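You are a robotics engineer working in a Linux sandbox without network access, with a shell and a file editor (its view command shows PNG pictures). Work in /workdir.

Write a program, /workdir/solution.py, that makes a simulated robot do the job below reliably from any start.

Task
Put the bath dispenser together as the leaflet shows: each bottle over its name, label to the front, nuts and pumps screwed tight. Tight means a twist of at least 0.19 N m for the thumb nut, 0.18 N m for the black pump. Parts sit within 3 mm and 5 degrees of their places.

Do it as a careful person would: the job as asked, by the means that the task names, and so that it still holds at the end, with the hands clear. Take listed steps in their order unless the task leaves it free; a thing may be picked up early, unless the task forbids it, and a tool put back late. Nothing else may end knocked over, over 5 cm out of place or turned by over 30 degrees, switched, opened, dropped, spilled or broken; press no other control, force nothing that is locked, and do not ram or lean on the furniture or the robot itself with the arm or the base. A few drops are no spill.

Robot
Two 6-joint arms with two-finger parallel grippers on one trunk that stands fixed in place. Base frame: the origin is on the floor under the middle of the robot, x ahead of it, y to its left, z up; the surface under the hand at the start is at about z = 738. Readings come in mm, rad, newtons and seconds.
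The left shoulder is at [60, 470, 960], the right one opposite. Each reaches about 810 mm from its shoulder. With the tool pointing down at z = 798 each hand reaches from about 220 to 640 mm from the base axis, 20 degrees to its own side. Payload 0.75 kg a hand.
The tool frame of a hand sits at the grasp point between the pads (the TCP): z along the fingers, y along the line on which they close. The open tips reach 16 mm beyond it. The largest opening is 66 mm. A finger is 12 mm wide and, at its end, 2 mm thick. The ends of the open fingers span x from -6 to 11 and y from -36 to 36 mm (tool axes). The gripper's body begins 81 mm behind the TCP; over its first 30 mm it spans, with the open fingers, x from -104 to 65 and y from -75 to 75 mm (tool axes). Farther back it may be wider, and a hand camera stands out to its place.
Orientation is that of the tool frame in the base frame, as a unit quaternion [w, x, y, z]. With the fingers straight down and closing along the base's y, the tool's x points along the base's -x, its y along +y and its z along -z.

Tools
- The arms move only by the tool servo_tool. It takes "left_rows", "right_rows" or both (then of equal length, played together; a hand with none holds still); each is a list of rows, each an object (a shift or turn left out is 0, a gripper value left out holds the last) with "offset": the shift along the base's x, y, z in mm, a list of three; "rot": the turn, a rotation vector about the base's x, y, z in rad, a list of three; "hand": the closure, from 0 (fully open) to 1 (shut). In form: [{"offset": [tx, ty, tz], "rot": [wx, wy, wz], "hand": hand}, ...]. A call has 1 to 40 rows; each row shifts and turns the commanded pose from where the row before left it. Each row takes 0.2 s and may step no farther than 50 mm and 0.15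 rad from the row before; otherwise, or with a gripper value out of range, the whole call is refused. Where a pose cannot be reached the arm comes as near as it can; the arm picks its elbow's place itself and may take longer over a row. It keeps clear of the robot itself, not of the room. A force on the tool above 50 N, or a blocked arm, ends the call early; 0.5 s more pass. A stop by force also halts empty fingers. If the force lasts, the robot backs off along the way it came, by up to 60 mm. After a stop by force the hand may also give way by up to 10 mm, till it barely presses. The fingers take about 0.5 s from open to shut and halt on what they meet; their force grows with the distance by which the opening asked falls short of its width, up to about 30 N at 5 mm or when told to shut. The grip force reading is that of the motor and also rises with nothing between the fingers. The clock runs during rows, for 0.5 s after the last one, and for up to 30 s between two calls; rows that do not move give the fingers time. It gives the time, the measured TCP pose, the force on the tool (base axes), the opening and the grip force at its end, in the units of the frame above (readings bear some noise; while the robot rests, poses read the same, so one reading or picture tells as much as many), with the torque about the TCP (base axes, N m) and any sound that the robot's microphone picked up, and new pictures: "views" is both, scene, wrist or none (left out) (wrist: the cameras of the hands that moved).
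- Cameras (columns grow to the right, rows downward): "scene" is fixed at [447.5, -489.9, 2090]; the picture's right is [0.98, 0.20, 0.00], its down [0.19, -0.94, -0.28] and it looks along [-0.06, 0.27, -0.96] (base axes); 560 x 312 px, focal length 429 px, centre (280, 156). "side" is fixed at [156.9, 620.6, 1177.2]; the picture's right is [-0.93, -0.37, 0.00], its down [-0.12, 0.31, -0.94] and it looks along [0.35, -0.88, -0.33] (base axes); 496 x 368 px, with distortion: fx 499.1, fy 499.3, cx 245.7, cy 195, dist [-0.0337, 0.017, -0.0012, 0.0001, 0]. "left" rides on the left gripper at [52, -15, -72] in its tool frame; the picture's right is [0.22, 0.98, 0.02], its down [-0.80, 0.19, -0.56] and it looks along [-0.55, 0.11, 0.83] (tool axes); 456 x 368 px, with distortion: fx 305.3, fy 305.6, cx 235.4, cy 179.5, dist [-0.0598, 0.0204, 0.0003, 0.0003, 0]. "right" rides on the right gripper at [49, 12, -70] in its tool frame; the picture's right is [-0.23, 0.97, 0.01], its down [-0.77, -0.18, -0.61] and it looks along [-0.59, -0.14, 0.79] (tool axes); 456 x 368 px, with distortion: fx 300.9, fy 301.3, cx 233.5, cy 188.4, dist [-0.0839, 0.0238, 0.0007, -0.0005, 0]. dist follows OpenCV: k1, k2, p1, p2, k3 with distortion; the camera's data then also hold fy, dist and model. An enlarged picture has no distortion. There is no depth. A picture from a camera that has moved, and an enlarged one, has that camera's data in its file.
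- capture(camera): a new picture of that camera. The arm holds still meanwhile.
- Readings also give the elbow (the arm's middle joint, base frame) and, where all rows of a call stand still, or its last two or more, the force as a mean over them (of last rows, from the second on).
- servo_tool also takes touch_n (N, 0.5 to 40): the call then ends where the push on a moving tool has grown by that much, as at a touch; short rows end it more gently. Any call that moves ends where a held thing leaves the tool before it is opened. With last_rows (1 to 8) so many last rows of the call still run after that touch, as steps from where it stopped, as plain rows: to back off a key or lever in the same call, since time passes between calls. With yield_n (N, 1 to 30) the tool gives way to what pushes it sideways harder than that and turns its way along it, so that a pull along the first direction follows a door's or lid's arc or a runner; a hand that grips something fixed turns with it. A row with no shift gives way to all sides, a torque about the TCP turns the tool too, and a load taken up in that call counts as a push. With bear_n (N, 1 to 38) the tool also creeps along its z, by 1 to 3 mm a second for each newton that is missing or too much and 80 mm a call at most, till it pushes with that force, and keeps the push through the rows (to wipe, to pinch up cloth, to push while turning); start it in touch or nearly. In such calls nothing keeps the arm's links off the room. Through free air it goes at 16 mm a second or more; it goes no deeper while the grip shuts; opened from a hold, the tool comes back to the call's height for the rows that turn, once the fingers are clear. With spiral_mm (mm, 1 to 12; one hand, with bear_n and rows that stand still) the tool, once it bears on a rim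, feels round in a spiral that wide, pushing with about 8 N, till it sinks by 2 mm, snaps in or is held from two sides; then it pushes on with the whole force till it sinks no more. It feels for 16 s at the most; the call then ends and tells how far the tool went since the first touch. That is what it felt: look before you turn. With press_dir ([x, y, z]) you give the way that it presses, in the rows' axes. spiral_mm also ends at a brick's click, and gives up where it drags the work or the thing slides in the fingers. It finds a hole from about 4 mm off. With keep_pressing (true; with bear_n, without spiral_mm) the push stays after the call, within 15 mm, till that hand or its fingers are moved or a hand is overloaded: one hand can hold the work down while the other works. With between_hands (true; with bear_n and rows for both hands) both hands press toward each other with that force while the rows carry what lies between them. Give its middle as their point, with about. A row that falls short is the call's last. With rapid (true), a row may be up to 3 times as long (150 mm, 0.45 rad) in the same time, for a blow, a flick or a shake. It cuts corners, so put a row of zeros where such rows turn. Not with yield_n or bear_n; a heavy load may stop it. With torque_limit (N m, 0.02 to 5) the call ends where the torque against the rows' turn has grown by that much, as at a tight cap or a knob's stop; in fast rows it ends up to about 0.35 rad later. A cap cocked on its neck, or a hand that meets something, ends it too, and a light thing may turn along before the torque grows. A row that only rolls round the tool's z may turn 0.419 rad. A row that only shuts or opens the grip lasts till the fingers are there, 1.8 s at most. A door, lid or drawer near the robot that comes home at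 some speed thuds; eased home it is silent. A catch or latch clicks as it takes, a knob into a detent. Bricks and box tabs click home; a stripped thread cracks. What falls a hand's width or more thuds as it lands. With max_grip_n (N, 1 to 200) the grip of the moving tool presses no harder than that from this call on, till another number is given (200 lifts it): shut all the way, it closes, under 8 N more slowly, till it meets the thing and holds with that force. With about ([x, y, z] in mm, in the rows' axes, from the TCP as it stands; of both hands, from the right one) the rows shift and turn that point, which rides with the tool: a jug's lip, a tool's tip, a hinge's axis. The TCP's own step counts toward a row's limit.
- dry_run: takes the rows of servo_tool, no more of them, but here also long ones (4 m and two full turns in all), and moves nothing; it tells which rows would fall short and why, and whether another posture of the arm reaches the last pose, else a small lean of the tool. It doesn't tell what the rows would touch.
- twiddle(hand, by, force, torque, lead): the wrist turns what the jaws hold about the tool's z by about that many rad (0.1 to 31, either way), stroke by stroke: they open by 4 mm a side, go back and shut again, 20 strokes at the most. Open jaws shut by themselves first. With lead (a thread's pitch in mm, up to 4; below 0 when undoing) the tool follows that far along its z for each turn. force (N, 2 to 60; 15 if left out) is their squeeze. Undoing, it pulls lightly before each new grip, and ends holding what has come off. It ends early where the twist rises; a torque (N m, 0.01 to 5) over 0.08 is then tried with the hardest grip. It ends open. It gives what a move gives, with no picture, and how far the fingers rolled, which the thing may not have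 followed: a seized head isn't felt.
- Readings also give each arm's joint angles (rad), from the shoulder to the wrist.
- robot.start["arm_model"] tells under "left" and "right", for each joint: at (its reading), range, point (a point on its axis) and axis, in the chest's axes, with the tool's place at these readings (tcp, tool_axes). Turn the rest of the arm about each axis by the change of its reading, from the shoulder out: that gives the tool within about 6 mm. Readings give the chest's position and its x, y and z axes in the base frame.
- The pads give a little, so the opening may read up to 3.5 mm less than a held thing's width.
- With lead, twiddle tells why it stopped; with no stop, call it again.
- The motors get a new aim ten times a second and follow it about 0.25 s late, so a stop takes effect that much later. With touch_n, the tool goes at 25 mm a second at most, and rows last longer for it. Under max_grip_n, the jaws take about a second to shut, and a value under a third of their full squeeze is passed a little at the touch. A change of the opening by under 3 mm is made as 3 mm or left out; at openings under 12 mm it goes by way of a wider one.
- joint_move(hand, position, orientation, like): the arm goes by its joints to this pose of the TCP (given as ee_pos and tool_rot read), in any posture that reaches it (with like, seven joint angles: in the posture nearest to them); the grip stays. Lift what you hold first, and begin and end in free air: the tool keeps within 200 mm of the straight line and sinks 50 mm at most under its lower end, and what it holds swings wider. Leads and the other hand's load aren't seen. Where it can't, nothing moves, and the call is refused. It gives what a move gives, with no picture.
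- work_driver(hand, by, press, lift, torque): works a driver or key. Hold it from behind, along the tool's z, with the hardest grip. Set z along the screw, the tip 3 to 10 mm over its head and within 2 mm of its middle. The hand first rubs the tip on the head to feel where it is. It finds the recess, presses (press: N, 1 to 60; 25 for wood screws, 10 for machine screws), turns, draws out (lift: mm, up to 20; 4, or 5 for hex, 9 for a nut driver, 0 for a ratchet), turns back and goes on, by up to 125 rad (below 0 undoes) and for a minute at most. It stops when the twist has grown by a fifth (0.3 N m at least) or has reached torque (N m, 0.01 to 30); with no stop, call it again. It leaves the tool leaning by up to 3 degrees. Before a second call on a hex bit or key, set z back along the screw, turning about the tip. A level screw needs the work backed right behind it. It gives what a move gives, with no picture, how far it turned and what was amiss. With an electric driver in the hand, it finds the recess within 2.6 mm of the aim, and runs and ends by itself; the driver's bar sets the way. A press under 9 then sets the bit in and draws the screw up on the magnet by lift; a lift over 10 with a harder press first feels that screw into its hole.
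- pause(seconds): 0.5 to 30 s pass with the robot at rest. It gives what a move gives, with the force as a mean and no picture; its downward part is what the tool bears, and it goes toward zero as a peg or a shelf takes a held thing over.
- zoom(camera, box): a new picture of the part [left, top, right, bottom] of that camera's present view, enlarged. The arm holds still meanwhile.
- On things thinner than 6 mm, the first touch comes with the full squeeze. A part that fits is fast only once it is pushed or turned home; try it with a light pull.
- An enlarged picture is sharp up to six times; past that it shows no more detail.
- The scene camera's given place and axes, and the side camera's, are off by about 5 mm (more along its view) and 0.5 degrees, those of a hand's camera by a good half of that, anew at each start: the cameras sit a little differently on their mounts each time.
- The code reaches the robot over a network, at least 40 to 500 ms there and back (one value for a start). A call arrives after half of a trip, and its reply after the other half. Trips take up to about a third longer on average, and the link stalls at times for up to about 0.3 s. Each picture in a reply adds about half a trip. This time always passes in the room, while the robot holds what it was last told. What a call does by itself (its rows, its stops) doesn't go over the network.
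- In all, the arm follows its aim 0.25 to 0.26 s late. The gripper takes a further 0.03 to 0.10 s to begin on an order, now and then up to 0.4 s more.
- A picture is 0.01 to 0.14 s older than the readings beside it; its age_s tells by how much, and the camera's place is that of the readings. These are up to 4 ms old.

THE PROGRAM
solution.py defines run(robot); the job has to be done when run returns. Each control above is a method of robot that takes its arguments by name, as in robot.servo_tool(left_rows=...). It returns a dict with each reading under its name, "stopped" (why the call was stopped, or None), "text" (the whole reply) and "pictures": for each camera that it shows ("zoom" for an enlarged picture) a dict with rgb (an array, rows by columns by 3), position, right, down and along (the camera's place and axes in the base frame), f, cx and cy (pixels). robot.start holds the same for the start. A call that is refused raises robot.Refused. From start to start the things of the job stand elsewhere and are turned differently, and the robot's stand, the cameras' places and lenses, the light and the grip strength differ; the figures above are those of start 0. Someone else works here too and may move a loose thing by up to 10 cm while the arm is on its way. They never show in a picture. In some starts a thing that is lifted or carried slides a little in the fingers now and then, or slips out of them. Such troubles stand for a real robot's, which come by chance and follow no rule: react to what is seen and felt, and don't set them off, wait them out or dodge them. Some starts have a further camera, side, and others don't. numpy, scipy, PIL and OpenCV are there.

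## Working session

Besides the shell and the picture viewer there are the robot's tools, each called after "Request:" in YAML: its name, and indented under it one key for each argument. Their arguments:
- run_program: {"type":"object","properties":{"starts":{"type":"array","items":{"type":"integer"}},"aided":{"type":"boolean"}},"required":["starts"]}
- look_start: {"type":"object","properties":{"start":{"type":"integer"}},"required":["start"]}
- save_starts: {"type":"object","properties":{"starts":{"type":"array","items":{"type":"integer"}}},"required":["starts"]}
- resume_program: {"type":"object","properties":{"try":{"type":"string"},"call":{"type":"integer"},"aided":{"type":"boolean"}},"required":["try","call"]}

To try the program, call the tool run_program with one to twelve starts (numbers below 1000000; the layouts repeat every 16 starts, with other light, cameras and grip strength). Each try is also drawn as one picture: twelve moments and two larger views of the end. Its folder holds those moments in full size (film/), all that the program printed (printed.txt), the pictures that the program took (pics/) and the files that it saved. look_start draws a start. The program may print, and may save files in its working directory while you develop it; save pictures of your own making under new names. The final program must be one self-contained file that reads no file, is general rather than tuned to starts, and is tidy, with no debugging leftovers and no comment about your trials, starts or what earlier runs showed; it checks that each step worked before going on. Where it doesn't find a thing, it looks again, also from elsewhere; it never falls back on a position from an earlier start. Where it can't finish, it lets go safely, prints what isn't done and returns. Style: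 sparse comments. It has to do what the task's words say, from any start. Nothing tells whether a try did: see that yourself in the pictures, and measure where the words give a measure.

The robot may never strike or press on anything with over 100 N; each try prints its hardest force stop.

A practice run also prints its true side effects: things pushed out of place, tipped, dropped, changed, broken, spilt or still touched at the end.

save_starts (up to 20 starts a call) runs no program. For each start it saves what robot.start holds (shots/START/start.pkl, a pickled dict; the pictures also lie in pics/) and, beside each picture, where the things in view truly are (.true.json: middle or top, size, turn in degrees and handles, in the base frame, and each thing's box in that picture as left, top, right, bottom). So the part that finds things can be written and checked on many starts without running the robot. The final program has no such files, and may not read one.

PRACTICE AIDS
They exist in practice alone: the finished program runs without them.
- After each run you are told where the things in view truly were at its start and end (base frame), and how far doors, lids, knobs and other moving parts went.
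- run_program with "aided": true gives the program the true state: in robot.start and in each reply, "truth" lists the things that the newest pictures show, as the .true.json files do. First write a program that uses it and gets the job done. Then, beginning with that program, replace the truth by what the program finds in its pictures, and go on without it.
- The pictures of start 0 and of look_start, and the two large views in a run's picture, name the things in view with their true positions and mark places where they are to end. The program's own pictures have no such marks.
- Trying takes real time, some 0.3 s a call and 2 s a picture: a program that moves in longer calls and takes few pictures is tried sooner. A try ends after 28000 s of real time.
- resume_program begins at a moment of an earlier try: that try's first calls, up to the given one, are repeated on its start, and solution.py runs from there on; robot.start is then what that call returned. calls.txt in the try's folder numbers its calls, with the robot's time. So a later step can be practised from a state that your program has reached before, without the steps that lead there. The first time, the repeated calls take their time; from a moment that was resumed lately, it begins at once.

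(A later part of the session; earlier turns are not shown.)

```bash
cd /workdir && cat src/f_arm.py
```

```text
# ---------------------------------------------------------------- one arm

OPEN, TIP, PAD_X, REACH = 66.0, 16.0, 2.5, 595.0
SHOULDER_JOINT, SHOULDER_STRENGTH = np.eye(6)[1], 12.45  # N m
FINGER = np.array([[[x, y, z] for x in np.linspace(*xs, 5) for y in ys]
                   for z, xs, ys in ((TIP, (-3, 8), (0, 2)), (-50, (-28, 28), (6, 31)))])


def balls(xs, ys, zs, radius):
    return [[x, y, z, radius] for x in xs for y in ys for z in zs]


HAND_BALLS = np.array(
    balls((-12, 15), np.linspace(-64, 64, 9), (-87,), 14) + balls((0,), (0,), range(-115, -221, -21), 33)
    + balls((-92,), (-12, 12), (-118,), 16) + balls((-70, -45), (-12, 12), (-128,), 16)
    + balls((42, 56), (-14, 0, 14), (-80,), 14))


def fingers(width, shares=(0, 1)):
    one = np.concatenate([FINGER[0] + s * (FINGER[1] - FINGER[0]) for s in shares]) + Y * width / 2
    return np.array([one, one * (1, -1, 1)])


def between(a, b, share):
    return pose(a[:3, 3] + share * (b - a)[:3, 3], rot(share * rotvec(b @ inv(a))) @ a[:3, :3])


class Arm:
    """Moves by true poses, making up for the sag and the friction of the joints."""

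    def __init__(self, cell, name):
        self.cell, self.robot, self.name, self.side = cell, cell.robot, name, 1 if name == 'right' else -1
        start = self.robot.start
        self.kin = Kinematics(np.array([60, -470.0 * self.side, 960]))
        self.held = self.grip = None
        self.play = np.zeros(6)
        self.read(start)
        self.optics = start['pictures'][name]
        self.lens = inv(self.kin.as_read(self.q)) @ View(self.optics).given

    def read(self, reply):
        angles = np.array(reply[self.name + '_joint angles'])
        self.q = angles[[0, 1, 3, 4, 5, 6]] * [self.side, 1, 1, self.side, 1, self.side]
        self.rounding = reply[self.name + '_ee_pos'] - self.kin.as_read(self.q)[:3, 3]
        self.width = reply[self.name + '_grip_width']
        self.force = np.array(reply[self.name + '_contact_force'])
        self.torque = np.array(reply[self.name + '_ft_torque'])
        if self.held:
            self.held.T = self.T @ self.grip

    @property
    def T(self):
        return shifted(self.kin.tool(self.q), self.rounding)

    def wrist(self, T):
        return T[:3, 3] - HAND * T[:3, 2] - self.kin.base[:3, 3]

    def solve(self, T, margin=0.0):
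        """Joint angles for a pose, or None."""
        if norm(self.wrist(T)) > REACH - 50 * margin:
            return None
        q = self.kin.joints(T)
        return q if within_limits(q, margin) else None

    def pulled_in(self, T, reach=REACH):
        wrist = self.wrist(T)
        excess = norm(wrist[:2]) - np.sqrt(max(reach ** 2 - wrist[2] ** 2, 0))
        return shifted(T, -level(heading(wrist)) * max(excess, 0))

    def leaned_in(self, T, reach):
        for _ in range(12):
            wrist = self.wrist(T)
            if norm(wrist) > reach:
                T = turned(T, 0.025 * np.cross(level(heading(wrist)), Z), T[:3, 3])
        return self.pulled_in(T, reach)

    def strain(self, T, load=None):
        """By how much the shoulder may be too weak to rise from this pose with its load."""
        load = load or self.held and self.held.at(T @ self.grip)
        if not (load and load.weight):
            return 0.0
        q = self.kin.joints(T)
        far_end = 1.13 * T[:3, 2] + load.weight * (load.place - self.kin.shoulder) / 1000
        moment = 6.86 * np.sin(q[1] + 0.169) + 4.19 * np.sin(q[1] + q[2]) + far_end @ level(q[0])
        return max(moment - SHOULDER_STRENGTH, 0.0)

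    def spared(self, T):
        """The pose, tipped a little about the load if a strained shoulder would have to rise for it."""
        for _ in range(12 if self.strain(self.T) else 0):
            if self.kin.joints(T)[1] < self.q[1]:
                T = turned(T, 0.004 * np.cross(Z, level(self.q[0])), (T @ self.grip)[:3, 3])
        return T

    def eased(self, path):
        """The path, pulled in so that a strained shoulder only sinks along it."""
        eased = [path[-1]]
        for q in path[-2::-1]:
            while q[1] > eased[-1][1] and self.strain(self.kin.tool(q)):
                q = self.kin.joints(shifted(self.kin.tool(q), -3 * level(q[0])))
            eased.append(q)
        return eased[::-1]

    def body(self, q, width):
        """Balls (x, y, z, radius) that cover the fingers, the hand and the forearm."""
        T, elbow, wrist = chain(q + self.kin.bent(q))
        pads = fingers(width, (0, 0.06, 0.13, 0.22, 0.33, 0.47, 0.62, 0.8, 1)).reshape(-1, 3)
        centres = np.r_[apply(T, np.r_[pads, HAND_BALLS[:, :3]]), np.linspace(wrist, elbow, 10)]
        return np.c_[apply(self.kin.base, centres), np.r_[np.zeros(len(pads)), HAND_BALLS[:, 3], np.full(10, 30)]]

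    def aim(self, q):
        return q - [0, 0.015 * np.sin(q[1] + BEND) + 0.006, 0.008, 0, 0, 0] + self.play

    def send(self, rows, **options):
        for first in range(0, len(rows), 40):
            reply = self.robot.servo_tool(**{self.name + '_rows': rows[first:first + 40]}, **options)
            for arm in self.cell.arms.values():
                arm.read(reply)
            if reply['stopped']:
                self.play = self.play + self.q - self.aim(self.q)
                break
        if self.held and self.width < 3:
            lost, self.held = self.held, None
            raise Failed(f'the {lost.kind} slipped out of the fingers')
        return reply

    def rows(self, aims, stride=1):
        poses, rows = [self.kin.as_read(q) for q in aims], []
        for a, b in zip(poses, poses[1:]):
            shift, turn = (b - a)[:3, 3], rotvec(b @ inv(a))
            parts = int(max(norm(shift) / 49, norm(turn) / 0.148) / stride) + 1
            rows += [{'offset': (shift / parts).tolist(), 'rot': (turn / parts).tolist()} for _ in range(parts)]
        return rows

    def follow(self, path, pace=1.0, **options):
        """Goes through a list of joint angles, gently at both ends; returns the last reply."""
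        path = np.array([self.q] + list(path))
        poses = [self.kin.as_read(q) for q in path]
        folding = np.abs(np.diff(path[:, 2])) / np.clip(0.1 * path[1:, 2] - 0.02, 0.03, 0.2)
        run = np.cumsum([0] + [max(norm((b - a)[:3, 3]) / 32, norm(rotvec(b @ inv(a))) / 0.105, fold, 1e-6)
                               for a, b, fold in zip(poses, poses[1:], folding)])
        count = int(np.ceil(run[-1] / pace + np.clip(run[-1] / pace, 1, 2)))
        speeds = np.minimum(3, np.minimum(np.arange(count), np.arange(count)[::-1]) + 1)
        marks = np.cumsum(speeds) / speeds.sum() * run[-1]
        aims, last = [self.aim(self.q)], self.q
        burden = 1 + 0.046 * self.held.weight if self.held else 1
        friction = np.array([0.001, 2.9e-5 * self.lever() * burden, 0.005, 0.002, 0.002, 0.002])
        for q in np.array([np.interp(marks, run, column) for column in path.T]).T:
            self.play, last = np.clip(self.play + 16 * (q - last), -friction, friction), q
            aims.append(self.aim(q))
        if pace > 1:
            options['rapid'] = True
        return self.send(self.rows(aims, 3 if pace > 1 else 1), **options)

    def go(self, path, pace):
        """Goes through free air. Friction in the joints can pass for a push, so it goes on slower after a stop."""
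        for _ in range(4):
            if not self.follow(path, pace)['stopped']:
                return
            path, pace = path[np.argmin(norm(path - self.q)):], 0.45 * min(pace, 1)
        raise Failed('the arm was stopped on its way')

    def line(self, a, b):
        count = int(max(norm((b - a)[:3, 3]) / 10, norm(rotvec(b @ inv(a))) / 0.08)) + 1
        return [self.kin.joints(self.pulled_in(between(a, b, (i + 1) / count))) for i in range(count)]

    def slide(self, T, pace=0.4):
        self.go(self.line(self.kin.tool(self.q), shifted(T, -self.rounding)), pace)

    def lever(self):
        return norm((self.T[:3, 3] - self.kin.shoulder)[:2])

    def raised(self, T, by):
        """The pose from which the shoulder alone lowers the tool to T."""
        return self.kin.tool(self.kin.joints(T) - SHOULDER_JOINT * by / self.lever())

    def settle(self, T, tolerance=1.0, points=((PAD_X, 0, TIP),), slack=1.5):
        """Corrects the pose till the given points of the tool are where T puts them."""
        wanted, owed = T, 0.0
        for tried in range(10):
            T = self.spared(wanted)
            error = apply(T, points) - apply(self.T, points)
            aside, rise = max(norm(error[:, :2]).max(), 40 * norm(rotvec(T @ inv(self.T)))), error[:, 2].mean()
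            trace('settle %.1f %.1f' % (aside, rise))  #D
            if aside < tolerance * (1 + 0.08 * tried) and abs(rise) < slack:
                return
            owed = max(owed - rise, 0) if tried else 0
            if owed > 14:
                self.play[1] += owed / self.lever()
                raise Failed('something is under the hand')
            self.slide(shifted(T, -Z * rise * (abs(rise) < 0.6 * slack)))

    def lower(self, z, press=9.0):
        """Sinks by the shoulder alone till the tool is at height z or bears on something."""
        owed = 0.0
        while owed < press and self.T[2, 3] > z:
            before = self.T[2, 3]
            step = np.clip(before - z + 1.5, 4, 8)
            self.follow([self.q + SHOULDER_JOINT * step / self.lever()], 0.2)
            owed = max(owed + step - before + self.T[2, 3], 0)
            trace('lower %.1f owed %.1f' % (self.T[2, 3] - z, owed), self.force)  #D
        self.play[1] += owed / self.lever()
        return self.T[2, 3] <= z

    def shut(self):
        self.send([{'hand': 1.0}])

    def open(self, width=OPEN):
        return self.send([{'hand': float(np.clip(1 - width / OPEN, 0, 1))}])

    def picture(self, points=None, margin=12):
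        """An undistorted picture, enlarged to the given points, with the fingers masked."""
        size = np.array(self.optics['rgb'].shape[1::-1], float)
        box = np.r_[0, 0, size]
        if points is not None:
            plain = View(self.optics)
            plain.T = self.T @ self.kin.mount @ self.lens
            box = plain.box_around(points, margin)
        view = View(self.robot.zoom(camera=self.name, box=box.tolist())['pictures']['zoom'], self)
        view.T = self.kin.camera(self.q, view.given)
        for finger in fingers(self.width - 2, (-0.015, 1)):
            view.cover(apply(self.T, finger))
        return view
```

```bash
cd /workdir && cat src/g_plan.py src/h_cell.py
```

```text
# ---------------------------------------------------------------- planning

LIFT = dict(bottle=38, plate=36, nut=20, pump=110)
DETOUR = dict(bottle=0.5, plate=1.2, nut=0.5, pump=0.8)
BACK_OFF, MARGINS, TABLE_EDGE = 45, (8, 5, 2.5), 210
LEANS = np.radians(np.arange(-50, 51, 5))
AROUND = np.radians(np.arange(0, 360, 15))


class Grasp:
    """A tool pose in a part's frame, with the lowest corner of the fingertips at the given spot."""

    def __init__(self, part, spot, yaw, lean, width, side=0.0, cost=0.0, in_hole=False):
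        R = tool_axes(yaw, lean, side)
        middle = part.scale * np.array(spot) + Z * (3 * np.cos(lean) + 5.5 * abs(np.sin(lean)))
        self.T = pose(middle - R @ (PAD_X, 0, TIP - 3), R)
        self.width, self.lean, self.in_hole = width * part.scale, lean, in_hole
        self.opening = min(OPEN, self.width + 16)
        self.lift = LIFT[part.kind] * part.scale
        self.cost = cost + 2 * lean ** 2 + 0.5 * max(-lean, 0) + 4 * abs(side)

    def spares(self, part):
        """Whether the fingers pass a pump's spout."""
        if part.kind != 'pump':
            return True
        shut, spread = [apply(self.T, fingers(width, np.linspace(0, 0.8, 12)).reshape(-1, 3))
                        for width in (self.width - 2, self.opening - 2)]
        swept = np.concatenate([shut] + [spread + (backed_off(self.T, by) - self.T)[:3, 3] for by in (12, 24, 36)])
        return Thing('spout', pose(), part.scale).distance(swept).min() > 1.5


def round_grasp(part, yaw, lean):
    low, width = (5, 25) if part.kind == 'nut' else (6, 32)
    return Grasp(part, (0, 0, low - 4 * abs(lean)), yaw, lean, width)


def plate_grasps(plate, lean, raised):
    """By its sides near the middle, by its sides at one end, or with one finger in a hole."""
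    spots = [(x, -5 if raised else 0.5, abs(x) / 120) for x in range(-36, 37, 18)]
    spots += [(-120, -9, 3.2 * (0.9 - lean))] * (raised and lean > 0.5)
    sides, low = ((0, -0.12, 0.12), -5) if raised else ((0,), 0.5)
    return ([[Grasp(plate, (x * np.cos(yaw), 0, z), yaw, lean, 44, cost=cost) for yaw in (0, PI)] for x, z, cost in spots]
            + [[Grasp(plate, (x, 5 * np.sin(lean) * np.sin(yaw), low), yaw, lean, 56, side, 2, True)]
               for x, yaw, side in itertools.product((-111, 111), (-PI / 2, PI / 2), sides)])


def grasps(part, raised=False):
    """Families of grasps that the part's symmetry makes alike."""
    if part.kind == 'bottle':
        return ([[Grasp(part, (0, 0, 82), yaw, lean, 50)] for yaw in AROUND[::6] for lean in LEANS]
                + [[Grasp(part, (0, 0, 112), yaw, lean, 23, cost=3)] for yaw in AROUND for lean in LEANS])
    if part.kind == 'plate':
        return [family for lean in LEANS.tolist() for family in plate_grasps(part, lean, bool(raised))]
    return [[round_grasp(part, yaw, lean) for yaw in np.radians(np.arange(0, 360, 5))] for lean in LEANS]


def backed_off(T, by=BACK_OFF):
    way = Z - T[:3, 2]
    return shifted(T, way * by / way[2])


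Way = collections.namedtuple('Way', 'cost arm grasp end family')


class Planner:
    """Keeps the arms clear of the things on the table."""

    def __init__(self):
        self.things, self.table, self.arms, self.margin = [], Calibration.ROUGH_TABLE, {}, MARGINS[0]

    def every(self, kind):
        return [t for t in self.things if t.kind == kind]

    def besides(self, *things):
        return [t for t in self.things if t not in things]

    def room(self, body, things):
        """Least distance of some balls from the table and from the things."""
        least = (body[:, 2] - body[:, 3]).min() - self.table
        for thing in things:
            near = norm(body[:, :3] - thing.place) < (260 if thing.kind != 'nut' else 90)
            if near.any():
                least = min(least, (thing.distance(body[near, :3]) - body[near, 3]).min())
        return least

    def room_with_load(self, arm, q):
        body = arm.body(q, arm.width)
        if arm.held:
            load = arm.held.at(arm.kin.tool(q) @ arm.grip).surface()
            body = np.r_[body, np.c_[load, np.zeros(len(load))]]
        return self.room(body, self.besides(arm.held))

    def clearance(self, arm, T, opening, things):
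        q = arm.solve(T, 0.06)
        if q is None:
            return -1.0
        body = arm.body(q, opening)
        body[:, 2] = np.maximum(body[:, 2], self.table + 5)
        body[:, 3] += (self.margin - 2) * (body[:, 3] > 0)
        return self.room(body, things) - 2

    def ease(self, arm, grasp, part, at):
        """How well the arm can take the part from this pose, or leave it there; 0 if it cannot."""
        T, others = at @ grasp.T, self.besides(part)
        lifted, backed = shifted(T, Z * grasp.lift), backed_off(T)
        if T[2, 2] > -0.5 or any(arm.solve(p, 0.06) is None for p in (lifted, T, backed)) or not grasp.spares(part):
            return 0.0
        least = 8.0
        for tool, opening, rise in [(between(T, backed, s), grasp.opening, 0) for s in (0, 0.4, 1)] + [
                (lifted, grasp.width + 6, grasp.lift)]:
            itself = [] if grasp.in_hole else [part.at(shifted(at, Z * rise))]
            least = min(least, self.clearance(arm, tool, opening, others))
            if least <= 0 or self.clearance(arm, tool, opening, itself) <= 0:
                return 0.0
        q = arm.solve(T)
        return 10 + least - abs(q[5]) - 4 * abs(q[3])

    def best_way(self, arm, family, part, at):
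        ease, grasp = max(((self.ease(arm, grasp, part, at), grasp) for grasp in family), key=lambda pair: pair[0])
        return grasp if ease > 0 else None

    def ways(self, part, start, end, families):
        """Arms and grasps that carry the part, the cheapest first, each with the pose in which it then ends."""
        def cost(family, arm):
            return family[0].cost + 3 * min(arm.strain(start @ grasp.T, part.at(start)) for grasp in family[:2])

        for family, arm in sorted(itertools.product(families, self.arms.values()), key=lambda pair: cost(*pair)):
            last = self.best_way(arm, family, part, end)
            first = last and (last if start is end else self.best_way(arm, family, part, start))
            if first:
                yield Way(cost(family, arm), arm, first, end @ last.T @ inv(first.T), family)

    def usable(self, part, T, families, count):
        return [way.family for way in itertools.islice(self.ways(part, T, T, families), count)]

    def elbow_room(self, part):
        """The widest of the margins with which the part can be taken, or 0."""
        for self.margin in MARGINS:
            if self.usable(part, part.T, grasps(part), 1):
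                return self.margin
        return 0

    def hemmed_in(self, part, other, T):
        """Whether the part would be harder to take with the other one at T."""
        now, before = self.elbow_room(part), other.T
        other.T = T
        later, other.T = self.elbow_room(part), before
        return later < now

    def free_spots(self, part, T):
        """Places on the table, well apart and in reach of both arms, for the part as it is at x = y = 0."""
        spots = np.array([[x, y, 0] for x in range(275, 441, 15) for y in range(-210, 211, 15)])
        points = part.at(T).surface()
        points = (spots[:, None] + points[::len(points) // 30]).reshape(-1, 3)
        room = np.min([t.distance(points) for t in self.besides(part)] + [points[:, 0] - TABLE_EDGE], 0)
        room = room.reshape(len(spots), -1).min(1)
        far = np.max([norm((spots - arm.kin.shoulder)[:, :2]) for arm in self.arms.values()], 0)
        chosen = []
        for i in np.argsort(np.maximum(far, 560) - 2 * np.minimum(room, 70)):
            if room[i] > 28 and all(norm(spots[i] - other) > 60 for other in chosen):
                chosen.append(spots[i])
        return [shifted(T, spot) for spot in chosen[:5]]

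    def stopovers(self, part):
        """Poses in which a part can be left to be taken anew, the best first."""
        if part.kind == 'pump':
            necks = [pose(t.point(Z * PUMP_SET)) for t in self.every('bottle')]
            return [T for T in necks if all(norm(T[:3, 3] - t.place) > 30 for t in self.every('pump'))]
        spots = [self.free_spots(part, pose(Z * self.table, rot(Z * yaw)))
                 for yaw in AROUND[::dict(bottle=2, plate=1, nut=24)[part.kind]]]
        return [T for row in itertools.zip_longest(*spots) for T in row if T is not None]

    def next_leg(self, part, goal):
        """The next leg of a part's way to its goal, or with no goal to any stopover."""
        for self.margin in MARGINS:
            plans = self.plans(part, goal)
            if plans:
                return min(plans, key=lambda plan: plan[0])[1]
        raise Failed(f'the {part.kind} is out of reach')

    def plans(self, part, goal):
        families, plans, detour = grasps(part, part.place[2] > self.table + 9), [], DETOUR[part.kind]
        if goal is not None:
            fitting = [family for family in families if not family[0].in_hole]
            plans = [(way.cost, way) for way in itertools.islice(self.ways(part, part.T, goal, fitting), 1)]
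            if plans and plans[0][0] < detour:
                return plans
            lasts = self.usable(part, goal, [family for family in grasps(part) if not family[0].in_hole], 30)
        firsts = self.usable(part, part.T, families, 20)
        for rank, spot in enumerate(self.stopovers(part)):
            first = next(self.ways(part, part.T, spot, firsts), None)
            last = first if goal is None else first and next(self.ways(part, first.end, goal, lasts), None)
            if last:
                turn = norm(rotvec(last.end @ inv(first.end))) + norm(rotvec(part.T @ inv(first.end)))
                plans.append((detour + 0.4 * first.cost + last.cost + 0.02 * turn + 0.002 * rank, first))
            if len(plans) > 24:
                break
        return plans

    def sweeps(self, part):
        """Arms, leans and falling runs of tool yaws along which a seated part can be turned."""
        others, centre, found, self.margin = self.besides(part), pose(part.place), [], MARGINS[0]
        for lean, arm in itertools.product(np.radians([0, 8, 15, 20, 25, 30, 35, 40]), self.arms.values()):
            def fits(yaw):
                grasp = round_grasp(part, yaw, lean)
                T = centre @ grasp.T
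                return (norm(arm.wrist(T)) < REACH - 7 and arm.solve(backed_off(T)) is not None
                        and self.clearance(arm, T, grasp.opening - 4, others) > 0)

            yaws = heading(part.place - arm.kin.shoulder) + np.radians(np.arange(165, -166, -5))
            runs = [list(run) for good, run in itertools.groupby(yaws, fits) if good]
            found += [(arm, lean, np.array(run)) for run in runs if len(run) > 7]
        return found

    def next_stroke(self, part, sweeps, last_arm):
        """The longest and most upright of the sweeps, begun where the fingers pass the spout."""
        best = 0, None
        for arm, lean, yaws in sweeps:
            for first, yaw in enumerate(yaws[:-3]):
                worth = (min(len(yaws) - first, 44) + 0.01 * len(yaws)) * (1 - lean) * (1 + 0.6 * (arm is last_arm))
                if worth > best[0] and round_grasp(part, yaw - yaw_of(part.T), lean).spares(part):
                    best = worth, (arm, lean, yaws[first:])
        if best[1] is None:
            raise Failed(f'the {part.kind} cannot be turned')
        return best[1]

    def crossing(self, arm, a, b):
        """Joint angles from a to b that swing round the shoulder and keep a load upright where they can."""
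        plain = np.linspace(a, b, int(np.abs((b - a) * (2, 2, 1.5, 1, 1, 0.6)).max() / 0.07) + 2)
        if arm.held is None:
            return list(plain)
        A, B = arm.kin.tool(a), arm.kin.tool(b)
        u, v = A[:3, 3] - arm.kin.shoulder, B[:3, 3] - arm.kin.shoulder
        rough, reach = (b - a) @ (1, 0, 0, 0, 0, -1), max(norm(arm.wrist(A)), norm(arm.wrist(B)), 570)
        turn, path = rough + wrap(yaw_of(B @ inv(A)) - rough), []
        for s in np.linspace(0, 1, len(plain)):
            T = between(A, turned(B, -Z * turn, B[:3, 3]), s)
            out = level(heading(u) + s * (heading(v) - heading(u))) * ((1 - s) * norm(u[:2]) + s * norm(v[:2]))
            T[:2, 3] = (arm.kin.shoulder + out)[:2]
            path.append(arm.solve(arm.pulled_in(turned(T, Z * turn * s, T[:3, 3]), reach), -0.05))
        if any(q is None for q in path) or np.abs(np.diff(path, axis=0)).max() > 0.4:
            return list(plain)
        return path

    def haul(self, arm):
        """The shortest free shift over the table that brings a heavy load to where the shoulder can lift it."""
        best = arm.strain(arm.T), 0 * Z
        for aside in 0, -0.4, 0.4, -0.8, 0.8:
            for length in range(10, 240, 10):
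                shift = -length * level(arm.q[0] + aside)
                T = shifted(arm.T, shift + 10 * Z)
                if arm.solve(T, 0.06) is None or self.room_with_load(arm, arm.solve(T)) < 7:
                    break
                best = min(best, (arm.strain(T) + 0.001 * length, shift), key=lambda pair: pair[0])
        return best[1]

    def route(self, arm, goal):
        """Joint angles up, across and down to a pose, no higher than need be."""
        def room(q):
            return self.room_with_load(arm, q)

        start, best = arm.kin.tool(arm.q), (0, None)
        slack = min(room(arm.q), room(arm.kin.joints(goal)), 4) - 3
        heights = np.r_[np.arange(min(start[2, 3], goal[2, 3]), self.table + 380, 25), self.table + 380]
        for within_reach, height in itertools.product((arm.pulled_in, arm.leaned_in), heights):
            a, b = [within_reach(shifted(T, Z * rise), max(norm(arm.wrist(T)) - 0.3 * rise, 570))
                    for T in (start, goal) for rise in [max(height - T[2, 3], 0)]]
            up, down = arm.line(start, a), arm.line(b, goal)
            across = arm.eased(self.crossing(arm, up[-1], arm.kin.joints(b)))
            if all(within_limits(q, -0.05) and room(q) > slack for q in up + down):
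                least = min(map(room, across))
                if least > best[0]:
                    best = least, up + across + down
                if least > 22:
                    break
        if best[1] is None:
            raise Failed('no free way for the arm')
        return best[1]
# ---------------------------------------------------------------- looking and handling

# bearing and radius of the wrist, height, lean, side lean and turn of the tool
SURVEY = [(0.0, 330, 1000, 0, 0, 0.9), (0.1, 520, 960, 0, 0, 2.0), (0.6, 560, 955, -0.3, 0, 2.6),
          (1.0, 420, 990, 0, 0.35, 1.3), (1.05, 540, 955, 0.4, 0, 0.7), (0.7, 330, 955, 0.5, 0, 0),
          (0.75, 520, 1010, 0, -0.35, 0), (1.1, 520, 955, 0.3, 0, -0.5), (0.9, 560, 955, 0, 0, -1.4),
          (0.5, 540, 965, -0.3, 0, -2.6), (0.35, 440, 955, 0, 0.35, -1.7), (0.2, 330, 960, 0.35, -0.3, -0.7)]


class Cell(Planner):
    def __init__(self, robot):
        super().__init__()
        self.robot, self.scene = robot, View(robot.start['pictures']['scene'])
        self.arms = {name: Arm(self, name) for name in ('left', 'right')}

    def park(self, arm):
        rest = np.array([-1.2 * arm.side, -0.1, 1.6, 0, 1.5, 0])
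        if np.abs(arm.q - rest).max() > 0.15:
            arm.go(self.route(arm, arm.kin.tool(rest)), 1.5)

    def travel(self, arm, T):
        for other in self.arms.values():
            if other is not arm:
                self.park(other)
        arm.go(self.route(arm, T), 0.7 if arm.held else 1.0)

    def from_above(self, points, margin=25):
        view = View(self.robot.zoom(camera='scene', box=self.scene.box_around(points, margin).tolist())['pictures']['zoom'])
        view.T = self.scene.T
        for arm in self.arms.values():
            body = arm.body(arm.q, arm.width)
            view.cover_balls(np.r_[body, np.linspace(body[-1] + (0, 0, 0, 25), np.r_[arm.kin.shoulder, 55], 8)])
        return view

    def overview(self):
        for arm in self.arms.values():
            self.park(arm)
        size = np.array(self.scene.valid.shape[::-1])
        tile = size / min(6, self.scene.depth(np.array([500, -50, self.table])) / self.scene.f)
        area = np.stack(np.meshgrid(np.arange(215, 800, 15), np.arange(-600, 540, 15), self.table + np.array([0, 160])), -1)
        uv = self.scene.pixels(area.reshape(-1, 3))[self.scene.shows(area)]
        tiles = []
        for index in np.unique((uv - uv.min(0)) // (tile - 3), axis=0):
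            corner = np.clip(uv.min(0) + index * (tile - 3), 0, size - tile)
            box = np.r_[corner, np.minimum(corner + tile, size)]
            tiles.append(View(self.robot.zoom(camera='scene', box=box.tolist())['pictures']['zoom']))
        view = stitched(tiles)
        view.T = self.scene.T
        return view

    def calibrate(self):
        """Looks at the table from many postures; returns the overview and the hands' pictures."""
        overview, views = self.overview(), []
        calibration = Calibration(overview, self.arms)
        for arm in self.arms.values():
            matched = 0
            for bearing, radius, z, lean, side, turn in SURVEY:
                R = tool_axes((bearing - turn) * arm.side, lean, side * arm.side)
                spot = arm.kin.shoulder + level(bearing * arm.side) * radius + R[:, 2] * HAND
                arm.go(self.crossing(arm, arm.q, arm.kin.joints(pose(np.r_[spot[:2], z], R))), 1.4)
                arm.send([{}])
                views.append(arm.picture())
                matched += calibration.add(views[-1])
            self.park(arm)
            if matched < 6:
                raise Failed(f'the {arm.name} arm could not be calibrated')
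        calibration.solve()
        overview.T = self.scene.T = calibration.scene
        self.table = calibration.table
        for view in views:
            view.T = self.arms[view.name].kin.camera(view.q, view.given)
        return overview, views
```

```bash
cd /workdir && cat src/i_hand.py
```

```text
# ---------------------------------------------------------------- handling parts

PLATE_ENDS = (-STUD_X, 0, 0), (STUD_X, 0, 0)
# For a part and what takes it: the heights above its seat at which it has to pass an edge, and the points that must fit.
ENTRIES = {
    ('bottle', 'stand'): [(SLAB_TOP - FLOOR, [(25, 25, 0), (-25, -25, 0)])],
    ('plate', 'stand'): [(FLOOR + NECK_TOP - POST_TOP, PLATE_ENDS), (STUD_TOP - POST_TOP, PLATE_ENDS)],
    ('nut', 'stand'): [(STUD_TOP - NUT_SET, [(0, 0, 0)])],
    ('pump', 'bottle'): [(NECK_TOP - PUMP_SET + TUBE, [(0, 0, -TUBE)]), (NECK_TOP - PUMP_SET, [(0, 0, 0)])],
    ('pump', 'block'): [(TUBE, [(0, 0, -TUBE)])]}
PECKS = np.r_[np.zeros((2, 3)), 1.5 * level(np.arange(5) * 0.8 * PI), 3 * level(np.arange(7) * 6 * PI / 7)]
SWINGS = 0.05, 0.12, 0.2, 0.3, 0.42, 0.56
LEAD, PACE = dict(nut=1.0, pump=2.8), dict(nut=1.0, pump=0.35)
SNUG, TIGHT = 0.09, 0.26  # N m


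class Handler(Cell):
    def host_of(self, part, T):
        """The thing in or on which a part at this pose sits."""
        for kind, (x, y) in ('bottle', (9, 9)), ('stand', (140, 45)), ('block', (115, 35)):
            for thing in self.every(kind):
                u, v, w = np.abs(thing.local(T[:3, 3]))
                if u < x and v < y and w > 8 and (kind != 'bottle' or part.kind == 'pump'):
                    return thing
        return None

    def riders(self, thing):
        loose = self.besides(thing, *[arm.held for arm in self.arms.values()])
        return [rider for t in loose if self.host_of(t, t.T) is thing for rider in [t] + self.riders(t)]

    def locate(self, thing, views, spread=STANDING, guesses=(), pivot=None, least=0.42):
        """Corrects the pose of a thing and its riders; tells whether the views show it there or at one of the guesses."""
        best, riders = None, self.riders(thing)
        for T in [thing.T, *guesses]:
            trial = thing.at(T)
            others = self.besides(thing, *riders) + [t.at(T @ inv(thing.T) @ t.T) for t in riders]
            share, count = fit(trial, views, others, spread, pivot)
            trace('  fit', thing.kind, share, count, rel(thing.T, trial.T))  #D
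            if count > 25 and share > least:
                least, best = share + 0.02, trial.T
        trace('locate', thing.kind, least - 0.02, 'LOST' if best is None else rel(thing.T, best))  #D
        if best is not None:
            for rider in riders:
                rider.T = best @ inv(thing.T) @ rider.T
            thing.T = best
        return best is not None

    def look(self, arm, thing, margin=12, **options):
        points = thing.surface()
        views = [arm.picture(points, margin), self.from_above(points)]
        found = self.locate(thing, views, **options)
        if found and thing.kind == 'bottle':
            thing.signs += label_signs(thing, views, self.besides(thing))
        return found

    def look_at_load(self, arm):
        """Sees how the part sits in the fingers, where it may have slid or swung down."""
        part, pivot = arm.held, arm.T @ pose((PAD_X, 0, TIP - 3))
        slides = [shifted(part.T, -Z * by) for by in (4, 8, 12, 17, 23, 30)]
        swings = [turned(part.T, by * pivot[:3, 1], pivot[:3, 3]) for by in np.outer(SWINGS, (-1, 1)).flat]
        if not self.look(arm, part, spread=IN_HAND, guesses=slides + swings, pivot=pivot):
            raise Failed(f'the {part.kind} does not sit well in the fingers')
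        arm.grip = inv(arm.T) @ part.T

    def look_at_host(self, arm, host):
        if host.kind == 'bottle':
            self.look_at_host(arm, self.host_of(host, host.T))
        elif not self.look(arm, host, least=0.3):
            raise Failed(f'the {host.kind} has moved')

    def pick(self, arm, grasp, part):
        self.travel(arm, backed_off(part.T @ grasp.T))
        arm.open(grasp.opening)
        for _ in range(2):
            if not self.look(arm, part):
                raise Failed(f'the {part.kind} is not where it was')
            T = part.T @ grasp.T
            if arm.T[2, 3] > T[2, 3] + 30:
                arm.slide(backed_off(T, 20))
        arm.settle(backed_off(T, 14 if grasp.in_hole else 8), 2, slack=4)
        if apply(T, fingers(0))[..., 2].min() < self.table + 1.5:
            arm.settle(arm.raised(T, 4), 1.2, slack=2.5)
            arm.lower(T[2, 3] - 5, 3)
        else:
            arm.settle(T, 1.2)
        arm.shut()
        trace('gripped', part.kind, arm.width, grasp.width, rel(T, arm.T))  #D
        if abs(arm.width + 1.5 - grasp.width) > 5:
            raise Failed(f'the fingers missed the {part.kind}')
        arm.held, arm.grip = part, inv(grasp.T)
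        arm.grip[::2, 3] = (inv(arm.T) @ part.T)[::2, 3]
        if part.kind == 'bottle' and arm.strain(arm.T):
            trace('HAUL', arm.strain(arm.T), self.haul(arm))  #D
            arm.slide(shifted(arm.T, self.haul(arm) + 4 * Z), 0.3)
        arm.slide(shifted(arm.T, Z * grasp.lift), 0.3)
        self.look_at_load(arm)

    def put(self, arm, grasp, spot):
        part, host = arm.held, self.host_of(arm.held, spot)
        entries = ENTRIES.get((part.kind, host.kind), []) if host else []
        seat = inv(host.T) @ spot if host else spot

        def tool(height):
            T = shifted(host.T @ seat if host else seat, Z * height) @ inv(arm.grip)
            if arm.solve(T, -0.04) is None:
                raise Failed(f'the {part.kind} cannot be set down as it is held')
            return T

        self.travel(arm, tool(grasp.lift + 4))
        for height, points in entries:
            for aside in PECKS:
                self.look_at_load(arm)
                self.look_at_host(arm, host)
                T = shifted(tool(height * part.scale), aside)
                arm.settle(arm.raised(T, 6), 0.8, apply(arm.grip, np.array(points) * part.scale), 2.5)
                passed = arm.lower(T[2, 3] - min(height / 2, 4))
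                trace('PECK', part.kind, height, aside[:2], passed, rel(T @ arm.grip, part.T))  #D
                if passed:
                    break
                arm.slide(arm.spared(shifted(arm.T, 9 * Z)), 0.25)
            else:
                raise Failed(f'the {part.kind} does not go in')
            if height > TUBE:
                arm.slide(tool((height - TUBE + 14) * part.scale), 0.25)
        if entries:
            if arm.T[2, 3] > tool(8)[2, 3]:
                arm.slide(arm.spared(tool(4)), 0.2)
        else:
            self.look_at_load(arm)
            arm.settle(arm.raised(tool(0), 14), 3, slack=4)
        arm.lower(tool(0)[2, 3] - 12, 6)
        trace('SEATED', part.kind, rel(tool(0) @ arm.grip, part.T))  #D
        resting = host.T @ seat if host else pose(np.r_[part.place[:2], spot[2, 3]], spot[:3, :3])
        self.let_go(arm)
        as_held, part.T = part.T, resting
        if not self.look(arm, part, guesses=[as_held]):
            raise Failed(f'the {part.kind} did not stay as it was put')

    def let_go(self, arm):
        arm.follow([arm.q])
        arm.held = None
        arm.open(arm.width + 16)
        arm.slide(backed_off(arm.T))

    def grip_round(self, arm, part, yaw, lean, views):
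        """Takes a new grip on a seated nut or pump, from just above it."""
        before = part.T
        views = views + [arm.picture(part.core())]
        if not self.locate(part, views, np.array([3, 3, 1, 0.0005, 0.0005, 0.2 * (part.kind == 'pump'), 0])):
            raise Failed(f'the {part.kind} has left its thread')
        if norm((part.T - before)[:2, 3]) > 2.5:
            seen = part.T
            self.look_at_host(arm, self.host_of(part, before))
            part.T = seen
        grasp = round_grasp(part, yaw, lean)
        T = pose(part.place) @ grasp.T
        if arm.T[2, 3] > T[2, 3] + 20:
            arm.slide(backed_off(T, 5), 0.7)
        arm.settle(T, slack=1.2)
        arm.shut()
        if abs(arm.width + 1.5 - grasp.width) > 4:
            raise Failed(f'the fingers missed the {part.kind}')

    def stroke(self, arm, part, span, pace, limit):
        """Turns the gripped part clockwise; returns the angle, and whether the twist reached the limit."""
        start, centre = arm.kin.tool(arm.q), part.place

        def screwed(T, angle):
            return shifted(turned(T, -Z * angle, centre), -Z * LEAD[part.kind] * angle / (2 * PI))

        path = [arm.kin.joints(shifted(screwed(start, angle), -Z)) for angle in np.linspace(0, span, int(span / 0.08) + 2)[1:]]
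        stop = arm.follow(path, pace, torque_limit=limit)['stopped']
        angle = wrap(yaw_of(start @ inv(arm.T)) - span / 2) + span / 2
        trace('stroke', part.kind, arm.name, '%.0f of %.0f' % (np.degrees(angle), np.degrees(span)), limit, bool(stop), 'tw', arm.torque[2], 'w', arm.width, arm.force, apply(arm.T @ inv(start), centre) - centre, 'z', self.stand.local(centre)[2])  #D
        part.T = screwed(part.T, angle)
        return angle, 'torque' in (stop or '')

    def screw(self, part):
        """Runs the part down in long strokes, then tightens it in slow ones till two in a row meet the full twist."""
        sweeps, opening = self.sweeps(part), round_grasp(part, 0, 0).opening
        arm, last, views = None, None, []
        snug, slow, firm, total = SNUG, 0, 0, 0.0
        for _ in range(70):
            now, lean, yaws = self.next_stroke(part, sweeps, arm)
            yaws = yaws[:44]
            if part.kind == 'nut' and last == (now, lean):
                back = np.linspace(yaws[0] - angle, yaws[0], int(abs(angle) / 0.1) + 2)
                arm.go([arm.kin.joints(pose(part.place + 5 * Z) @ round_grasp(part, yaw, lean).T) for yaw in back], 2)
            else:
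                if arm:
                    arm.slide(backed_off(arm.T), 0.7)
                arm, last = now, (now, lean)
                self.travel(arm, backed_off(pose(part.place) @ round_grasp(part, yaws[0], lean).T))
                if abs(arm.width - opening) > 3:
                    arm.open(opening)
            self.grip_round(arm, part, yaws[0], lean, views)
            span = yaws[0] - yaws[-1]
            angle, met = self.stroke(arm, part, *((min(span, 0.45), 0.115, TIGHT) if slow else (span, PACE[part.kind], snug)))
            arm.open(opening)
            total += angle
            firm = firm + 1 if slow and met else 0
            if firm == 2 or total * LEAD[part.kind] > 2 * PI * 10:
                break
            snug += 0.03 * (slow == 1 and not met)
            slow = 3 if met else max(slow - 1, 0)
            views = [arm.picture(part.core())]
        arm.slide(backed_off(arm.T))
        trace('SCREWED', part.kind, firm, total / 2 / PI, self.stand.local(part.place))  #D
        if firm < 2:
            raise Failed(f'the {part.kind} does not get tight')
```

```bash
cd /workdir && cat src/j_job.py exp/devrun.py
```

```text
# ---------------------------------------------------------------- the job

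class Job(Handler):
    def __init__(self, robot):
        super().__init__(robot)
        self.stand, self.done = None, []

    def survey(self):
        """Finds everything; returns the bottles in the order of their name tags."""
        overview, views = self.calibrate()
        overview = self.overview()
        self.things = find_all(overview, views, self.table)
        self.stand, bottles = self.things[0], self.every('bottle')
        if self.stand.T[0, 1] < 0:
            self.stand.T = self.stand.T @ pose(R=rot(Z * PI))
        for bottle in bottles:
            bottle.signs += label_signs(bottle, [overview] + views, self.besides(bottle))
        tags = tag_hues(self.stand, views, self.besides(self.stand))
        if tags is None:
            raise Failed('the name tags cannot be read')
        return [bottles[i] for i in assign(tags, [bottle_hue(bottle, overview) for bottle in bottles])]

    def view_of(self, thing, middle, facing):
        """A hand picture of an upright face from as straight ahead as can be, or None."""
        others, best = self.besides(thing), (0.15, None, None)
        corners = middle + np.array([u * np.cross(Z, facing) + v * Z for u in (-14, 0, 14) for v in (-28, 0, 28)])
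        for arm, distance, aside, above in itertools.product(
                self.arms.values(), (190, 260, 340), np.linspace(-1.2, 1.2, 9), (0.6, 0.8, 1.0, 1.2)):
            way = level(heading(facing) + aside) * np.cos(above) + Z * np.sin(above)
            worth = way @ facing * (190 / distance) ** 0.5
            R = tool_axes(heading(-way), PI / 2 - above - 0.6)
            R = rot(aligning(R @ arm.lens[:3, 2], -unit(way - 0.12 * Z))) @ R
            eye = middle + distance * way
            T = pose(eye - R @ arm.lens[:3, 3], R)
            if (worth > best[0] and arm.solve(T, 0.06) is not None
                    and self.room(arm.body(arm.solve(T), OPEN), self.things) > 30
                    and not any(t.hides(corners, eye, 2).any() for t in others)):
                best = worth, arm, T
        _, arm, T = best
        if arm is None:
            return None
        self.travel(arm, T)
        arm.open()
        return arm.picture(corners, 25)

    def face(self, bottle, surely):
        """Turns the bottle's frame so that the label is its front; looks at its sides while in doubt."""
        unseen = [0, 1, 2, 3]
        while unseen and (surely or np.diff(np.sort(bottle.signs))[-1] < 0.25):
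            quarter = max(unseen, key=lambda i: bottle.signs[i])
            unseen.remove(quarter)
            facing = level(yaw_of(bottle.T) + (quarter - 1) * PI / 2)
            view = self.view_of(bottle, bottle.point(66 * Z) + 25 * facing, facing)
            if view:
                signs = label_signs(bottle, [view], self.besides(bottle))
                bottle.signs = np.clip(bottle.signs, -1, 1) + signs
                surely = surely and signs[quarter] < 0
            trace('face', quarter, bool(view), bottle.signs)  #D
        quarter = int(bottle.signs.argmax())
        bottle.T, bottle.signs = bottle.T @ pose(R=rot(Z * quarter * PI / 2)), np.roll(bottle.signs, -quarter)

    def refresh(self):
        """Checks from above that the loose things are where they were, and finds those that are not."""
        overview = self.overview()
        finder = Finder(overview)
        for host in self.every('stand') + self.every('block'):
            if not self.locate(host, [overview]):
                variants = [host.at(pose(Z * host.place[2], rot(Z * by) @ host.T[:3, :3])) for by in np.arange(-0.6, 0.6, 0.025)]
                self.locate(host, [overview], guesses=[t.T for _, t in finder.search(variants, 4)], least=0.25)
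        lost = [t for t in self.besides(*self.done) if t.kind in LIFT and not self.locate(t, [overview], least=0.33)]
        for thing in list(lost):
            heights = dict(plate=[0, REST_TOP], pump=[BLOCK_TOP * thing.scale]).get(thing.kind, [0])
            variants = [v for z in heights for v in standing(thing.kind, self.table + z, thing.scale)]
            found = candidates(finder, variants, 6, self.besides(*lost), [], STANDING)
            trace('REFOUND', thing.kind, thing.place, [(round(r, 2), t.place.round()) for r, t in found[:2]])  #D
            if found and found[0][0] > 0.85:
                thing.T, thing.signs = found[0][1].T, np.zeros(4)
            lost.remove(thing)

    def seat(self, spot):
        return pose(self.stand.point(spot), self.stand.T[:3, :3])

    def sits(self, part, spot):
        off = inv(self.seat(spot)) @ part.T
        turn = wrap(yaw_of(off), dict(bottle=2 * PI, plate=PI).get(part.kind, 1e-3))
        height = off[2, 3] if part.kind not in LEAD else max(off[2, 3], min(off[2, 3] + 7, 0))
        return np.hypot(norm(off[:2, 3]), height) < 3 and max(tilt_of(off), abs(turn)) < np.radians(4.5)

    def recover(self):
        for arm in self.arms.values():
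            if arm.held:
                arm.lower(self.table)
            if arm.T[2, 3] < self.table + 200:
                self.let_go(arm)

    def bring(self, part, plan):
        """Carries a part till the plan has no further leg; after trouble it looks at everything anew."""
        stale = True
        for _ in range(8):
            try:
                if stale:
                    self.refresh()
                way = plan()
                if way is None:
                    return
                trace('LEG', part.kind, way.arm.name, 'lean', np.degrees(way.grasp.lean), 'w', way.grasp.width, apply(way.grasp.T, (PAD_X, 0, 13)), part.place, way.end[:3, 3], 'margin', self.margin)  #D
                self.pick(way.arm, way.grasp, part)
                self.put(way.arm, way.grasp, way.end)
                stale = False
            except Failed as trouble:
                print('Trying again:', trouble)
                trace('TROUBLE', trouble); spy(part.place, 100)  #D
                if 'slipped' in str(trouble): self.recover(); self.overview(); raise SystemError  #D
                self.recover()
                stale = True
        raise Failed(f'the {part.kind} could not be fitted')

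    def make_way(self, nut, part, spot):
        def plan():
            return self.next_leg(nut, None) if self.hemmed_in(nut, part, self.seat(spot)) else None

        if plan():
            self.bring(nut, plan)

    def install(self, part, spot):
        def plan():
            if part.kind == 'bottle':
                self.face(part, self.sits(part, spot))
            if not self.sits(part, spot):
                return self.next_leg(part, self.seat(spot))
            if part.kind in LEAD:
                self.screw(part)

        for nut in self.every('nut') if part.kind not in LEAD else []:
            self.make_way(nut, part, spot)
        self.bring(part, plan)
        self.done.append(part)

    def assemble(self):
        for bottle, x in zip(self.survey(), (-PITCH, 0, PITCH)):
            self.install(bottle, (x, 0, FLOOR))
        self.install(self.every('plate')[0], (0, 0, POST_TOP))
        for nut, x in zip(sorted(self.every('nut'), key=lambda t: t.place[0]), (-STUD_X, STUD_X)):
            self.install(nut, (x, 0, NUT_SET))
        for pump, x in zip(sorted(self.every('pump'), key=lambda t: t.place[0]), (-PITCH, 0, PITCH)):
            self.install(pump, (x, 0, FLOOR + PUMP_SET))


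def run(robot):
    job = Job(robot)
    try:
        job.assemble()
        print('The dispenser is assembled.')
    except Failed as trouble:
        print('Not done:', trouble)
    for arm in job.arms.values():
        job.park(arm)
class Rec:
    def __init__(s,robot): s.r=robot; s.start=robot.start; s.log=[]; s.tag=''; s.Refused=robot.Refused; s.t=0
    def __getattr__(s,name):
        def f(**k):
            r=getattr(s.r,name)(**k); s.t=r.get('t',s.t); s.last=r
            s.log.append(dict(n=len(s.log)+1,name=name,tag=s.tag,args=k,r={a:b for a,b in r.items() if a!='pictures'},pics={a:{c:d for c,d in b.items() if c!='rgb'} for a,b in r.get('pictures',{}).items()}))
            if name!='zoom':
                extra=[l for l in r['text'].splitlines() if not l.startswith(('t:','left_','right_','chest','stops so far','stopped in','left joints','right joints'))]
                if extra or r['stopped']: trace('  !!',r['stopped'],'|',' / '.join(extra)[:300])
            return r
        return f
REC=None
def trace(*a):
    TRACE.append('%d %.0f '%(len(REC.log),REC.t)+' '.join(str(np.round(x,2)) if isinstance(x,(float,np.ndarray)) else str(x) for x in a))
def from_truth(tr,k):
    out=[]
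    for t in tr:
        kind=t['name'].split()[-1]
        if kind not in SHAPES: continue
        a=np.radians(t['yaw']); T=pose(np.r_[t['centre'][:2],t['foot_top_z'][0]],rot(Z*a))
        if kind=='pump': T=T@pose([0,7.8*k,TUBE*k],rot(-Z*PI/2))
        o=Thing(kind,T,k); o.name=t['name']; out.append(o)
    return out
def spy(p,size=60,word=None,cam=None):
    P=REC.start['pictures']; cam=cam or ('side' if 'side' in P else 'scene')
    r=REC.zoom(camera=cam,box=View(P[cam]).box_around(np.array([p]),size).tolist())
    n=sum(bool(e['pics']) for e in REC.log)
    trace('  spy pic#%d'%n,[(t['name'][-8:],t['centre'],t['yaw'],t['tilt'],t['foot_top_z']) for t in r.get('truth',[]) if word and word in t['name'] and norm((t['centre']-p)[:2])<40])
def run(robot):
    global REC
    REC=robot=Rec(robot); t0=time.time()
    try: main(robot)
    except Exception: trace(traceback.format_exc()); print(traceback.format_exc()[-300:])
    finally:
        pickle.dump(robot.log,open('log.pkl','wb')); open('trace.txt','w').write('\n'.join(TRACE)+'\n'); print('real',round(time.time()-t0))
def rel(a,b):
    d=inv(a)@b; return np.r_[d[:3,3],np.degrees(rotvec(d))].round(1)
FITS=[]; VIEWS={}; _vi=View.__init__
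def _vi2(s,data,arm=None): _vi(s,data,arm); s.n=len(REC.log) if REC else 0
View.__init__=_vi2
_fit=fit
def fit(thing,views,others,spread,pivot=None,**k):
    T=thing.T; r=_fit(thing,views,others,spread,pivot,**k)
    if len(views)<5 and views[0].valid.size<4e5:
        FITS.append(dict(n=len(REC.log),kind=thing.kind,T0=T,T=thing.T,k=thing.scale,others=[(o.kind,o.T) for o in others],spread=spread,pivot=pivot,kw=k,r=r,views=[v.n for v in views]))
        for v in views: VIEWS[v.n]=dict(T=v.T,name=v.name,valid=np.packbits(v.valid))
    return (round(r[0],2),r[1])
_run=run
def run(robot):
    try: _run(robot)
    finally: pickle.dump((FITS,VIEWS),open('fits.pkl','wb'))
```

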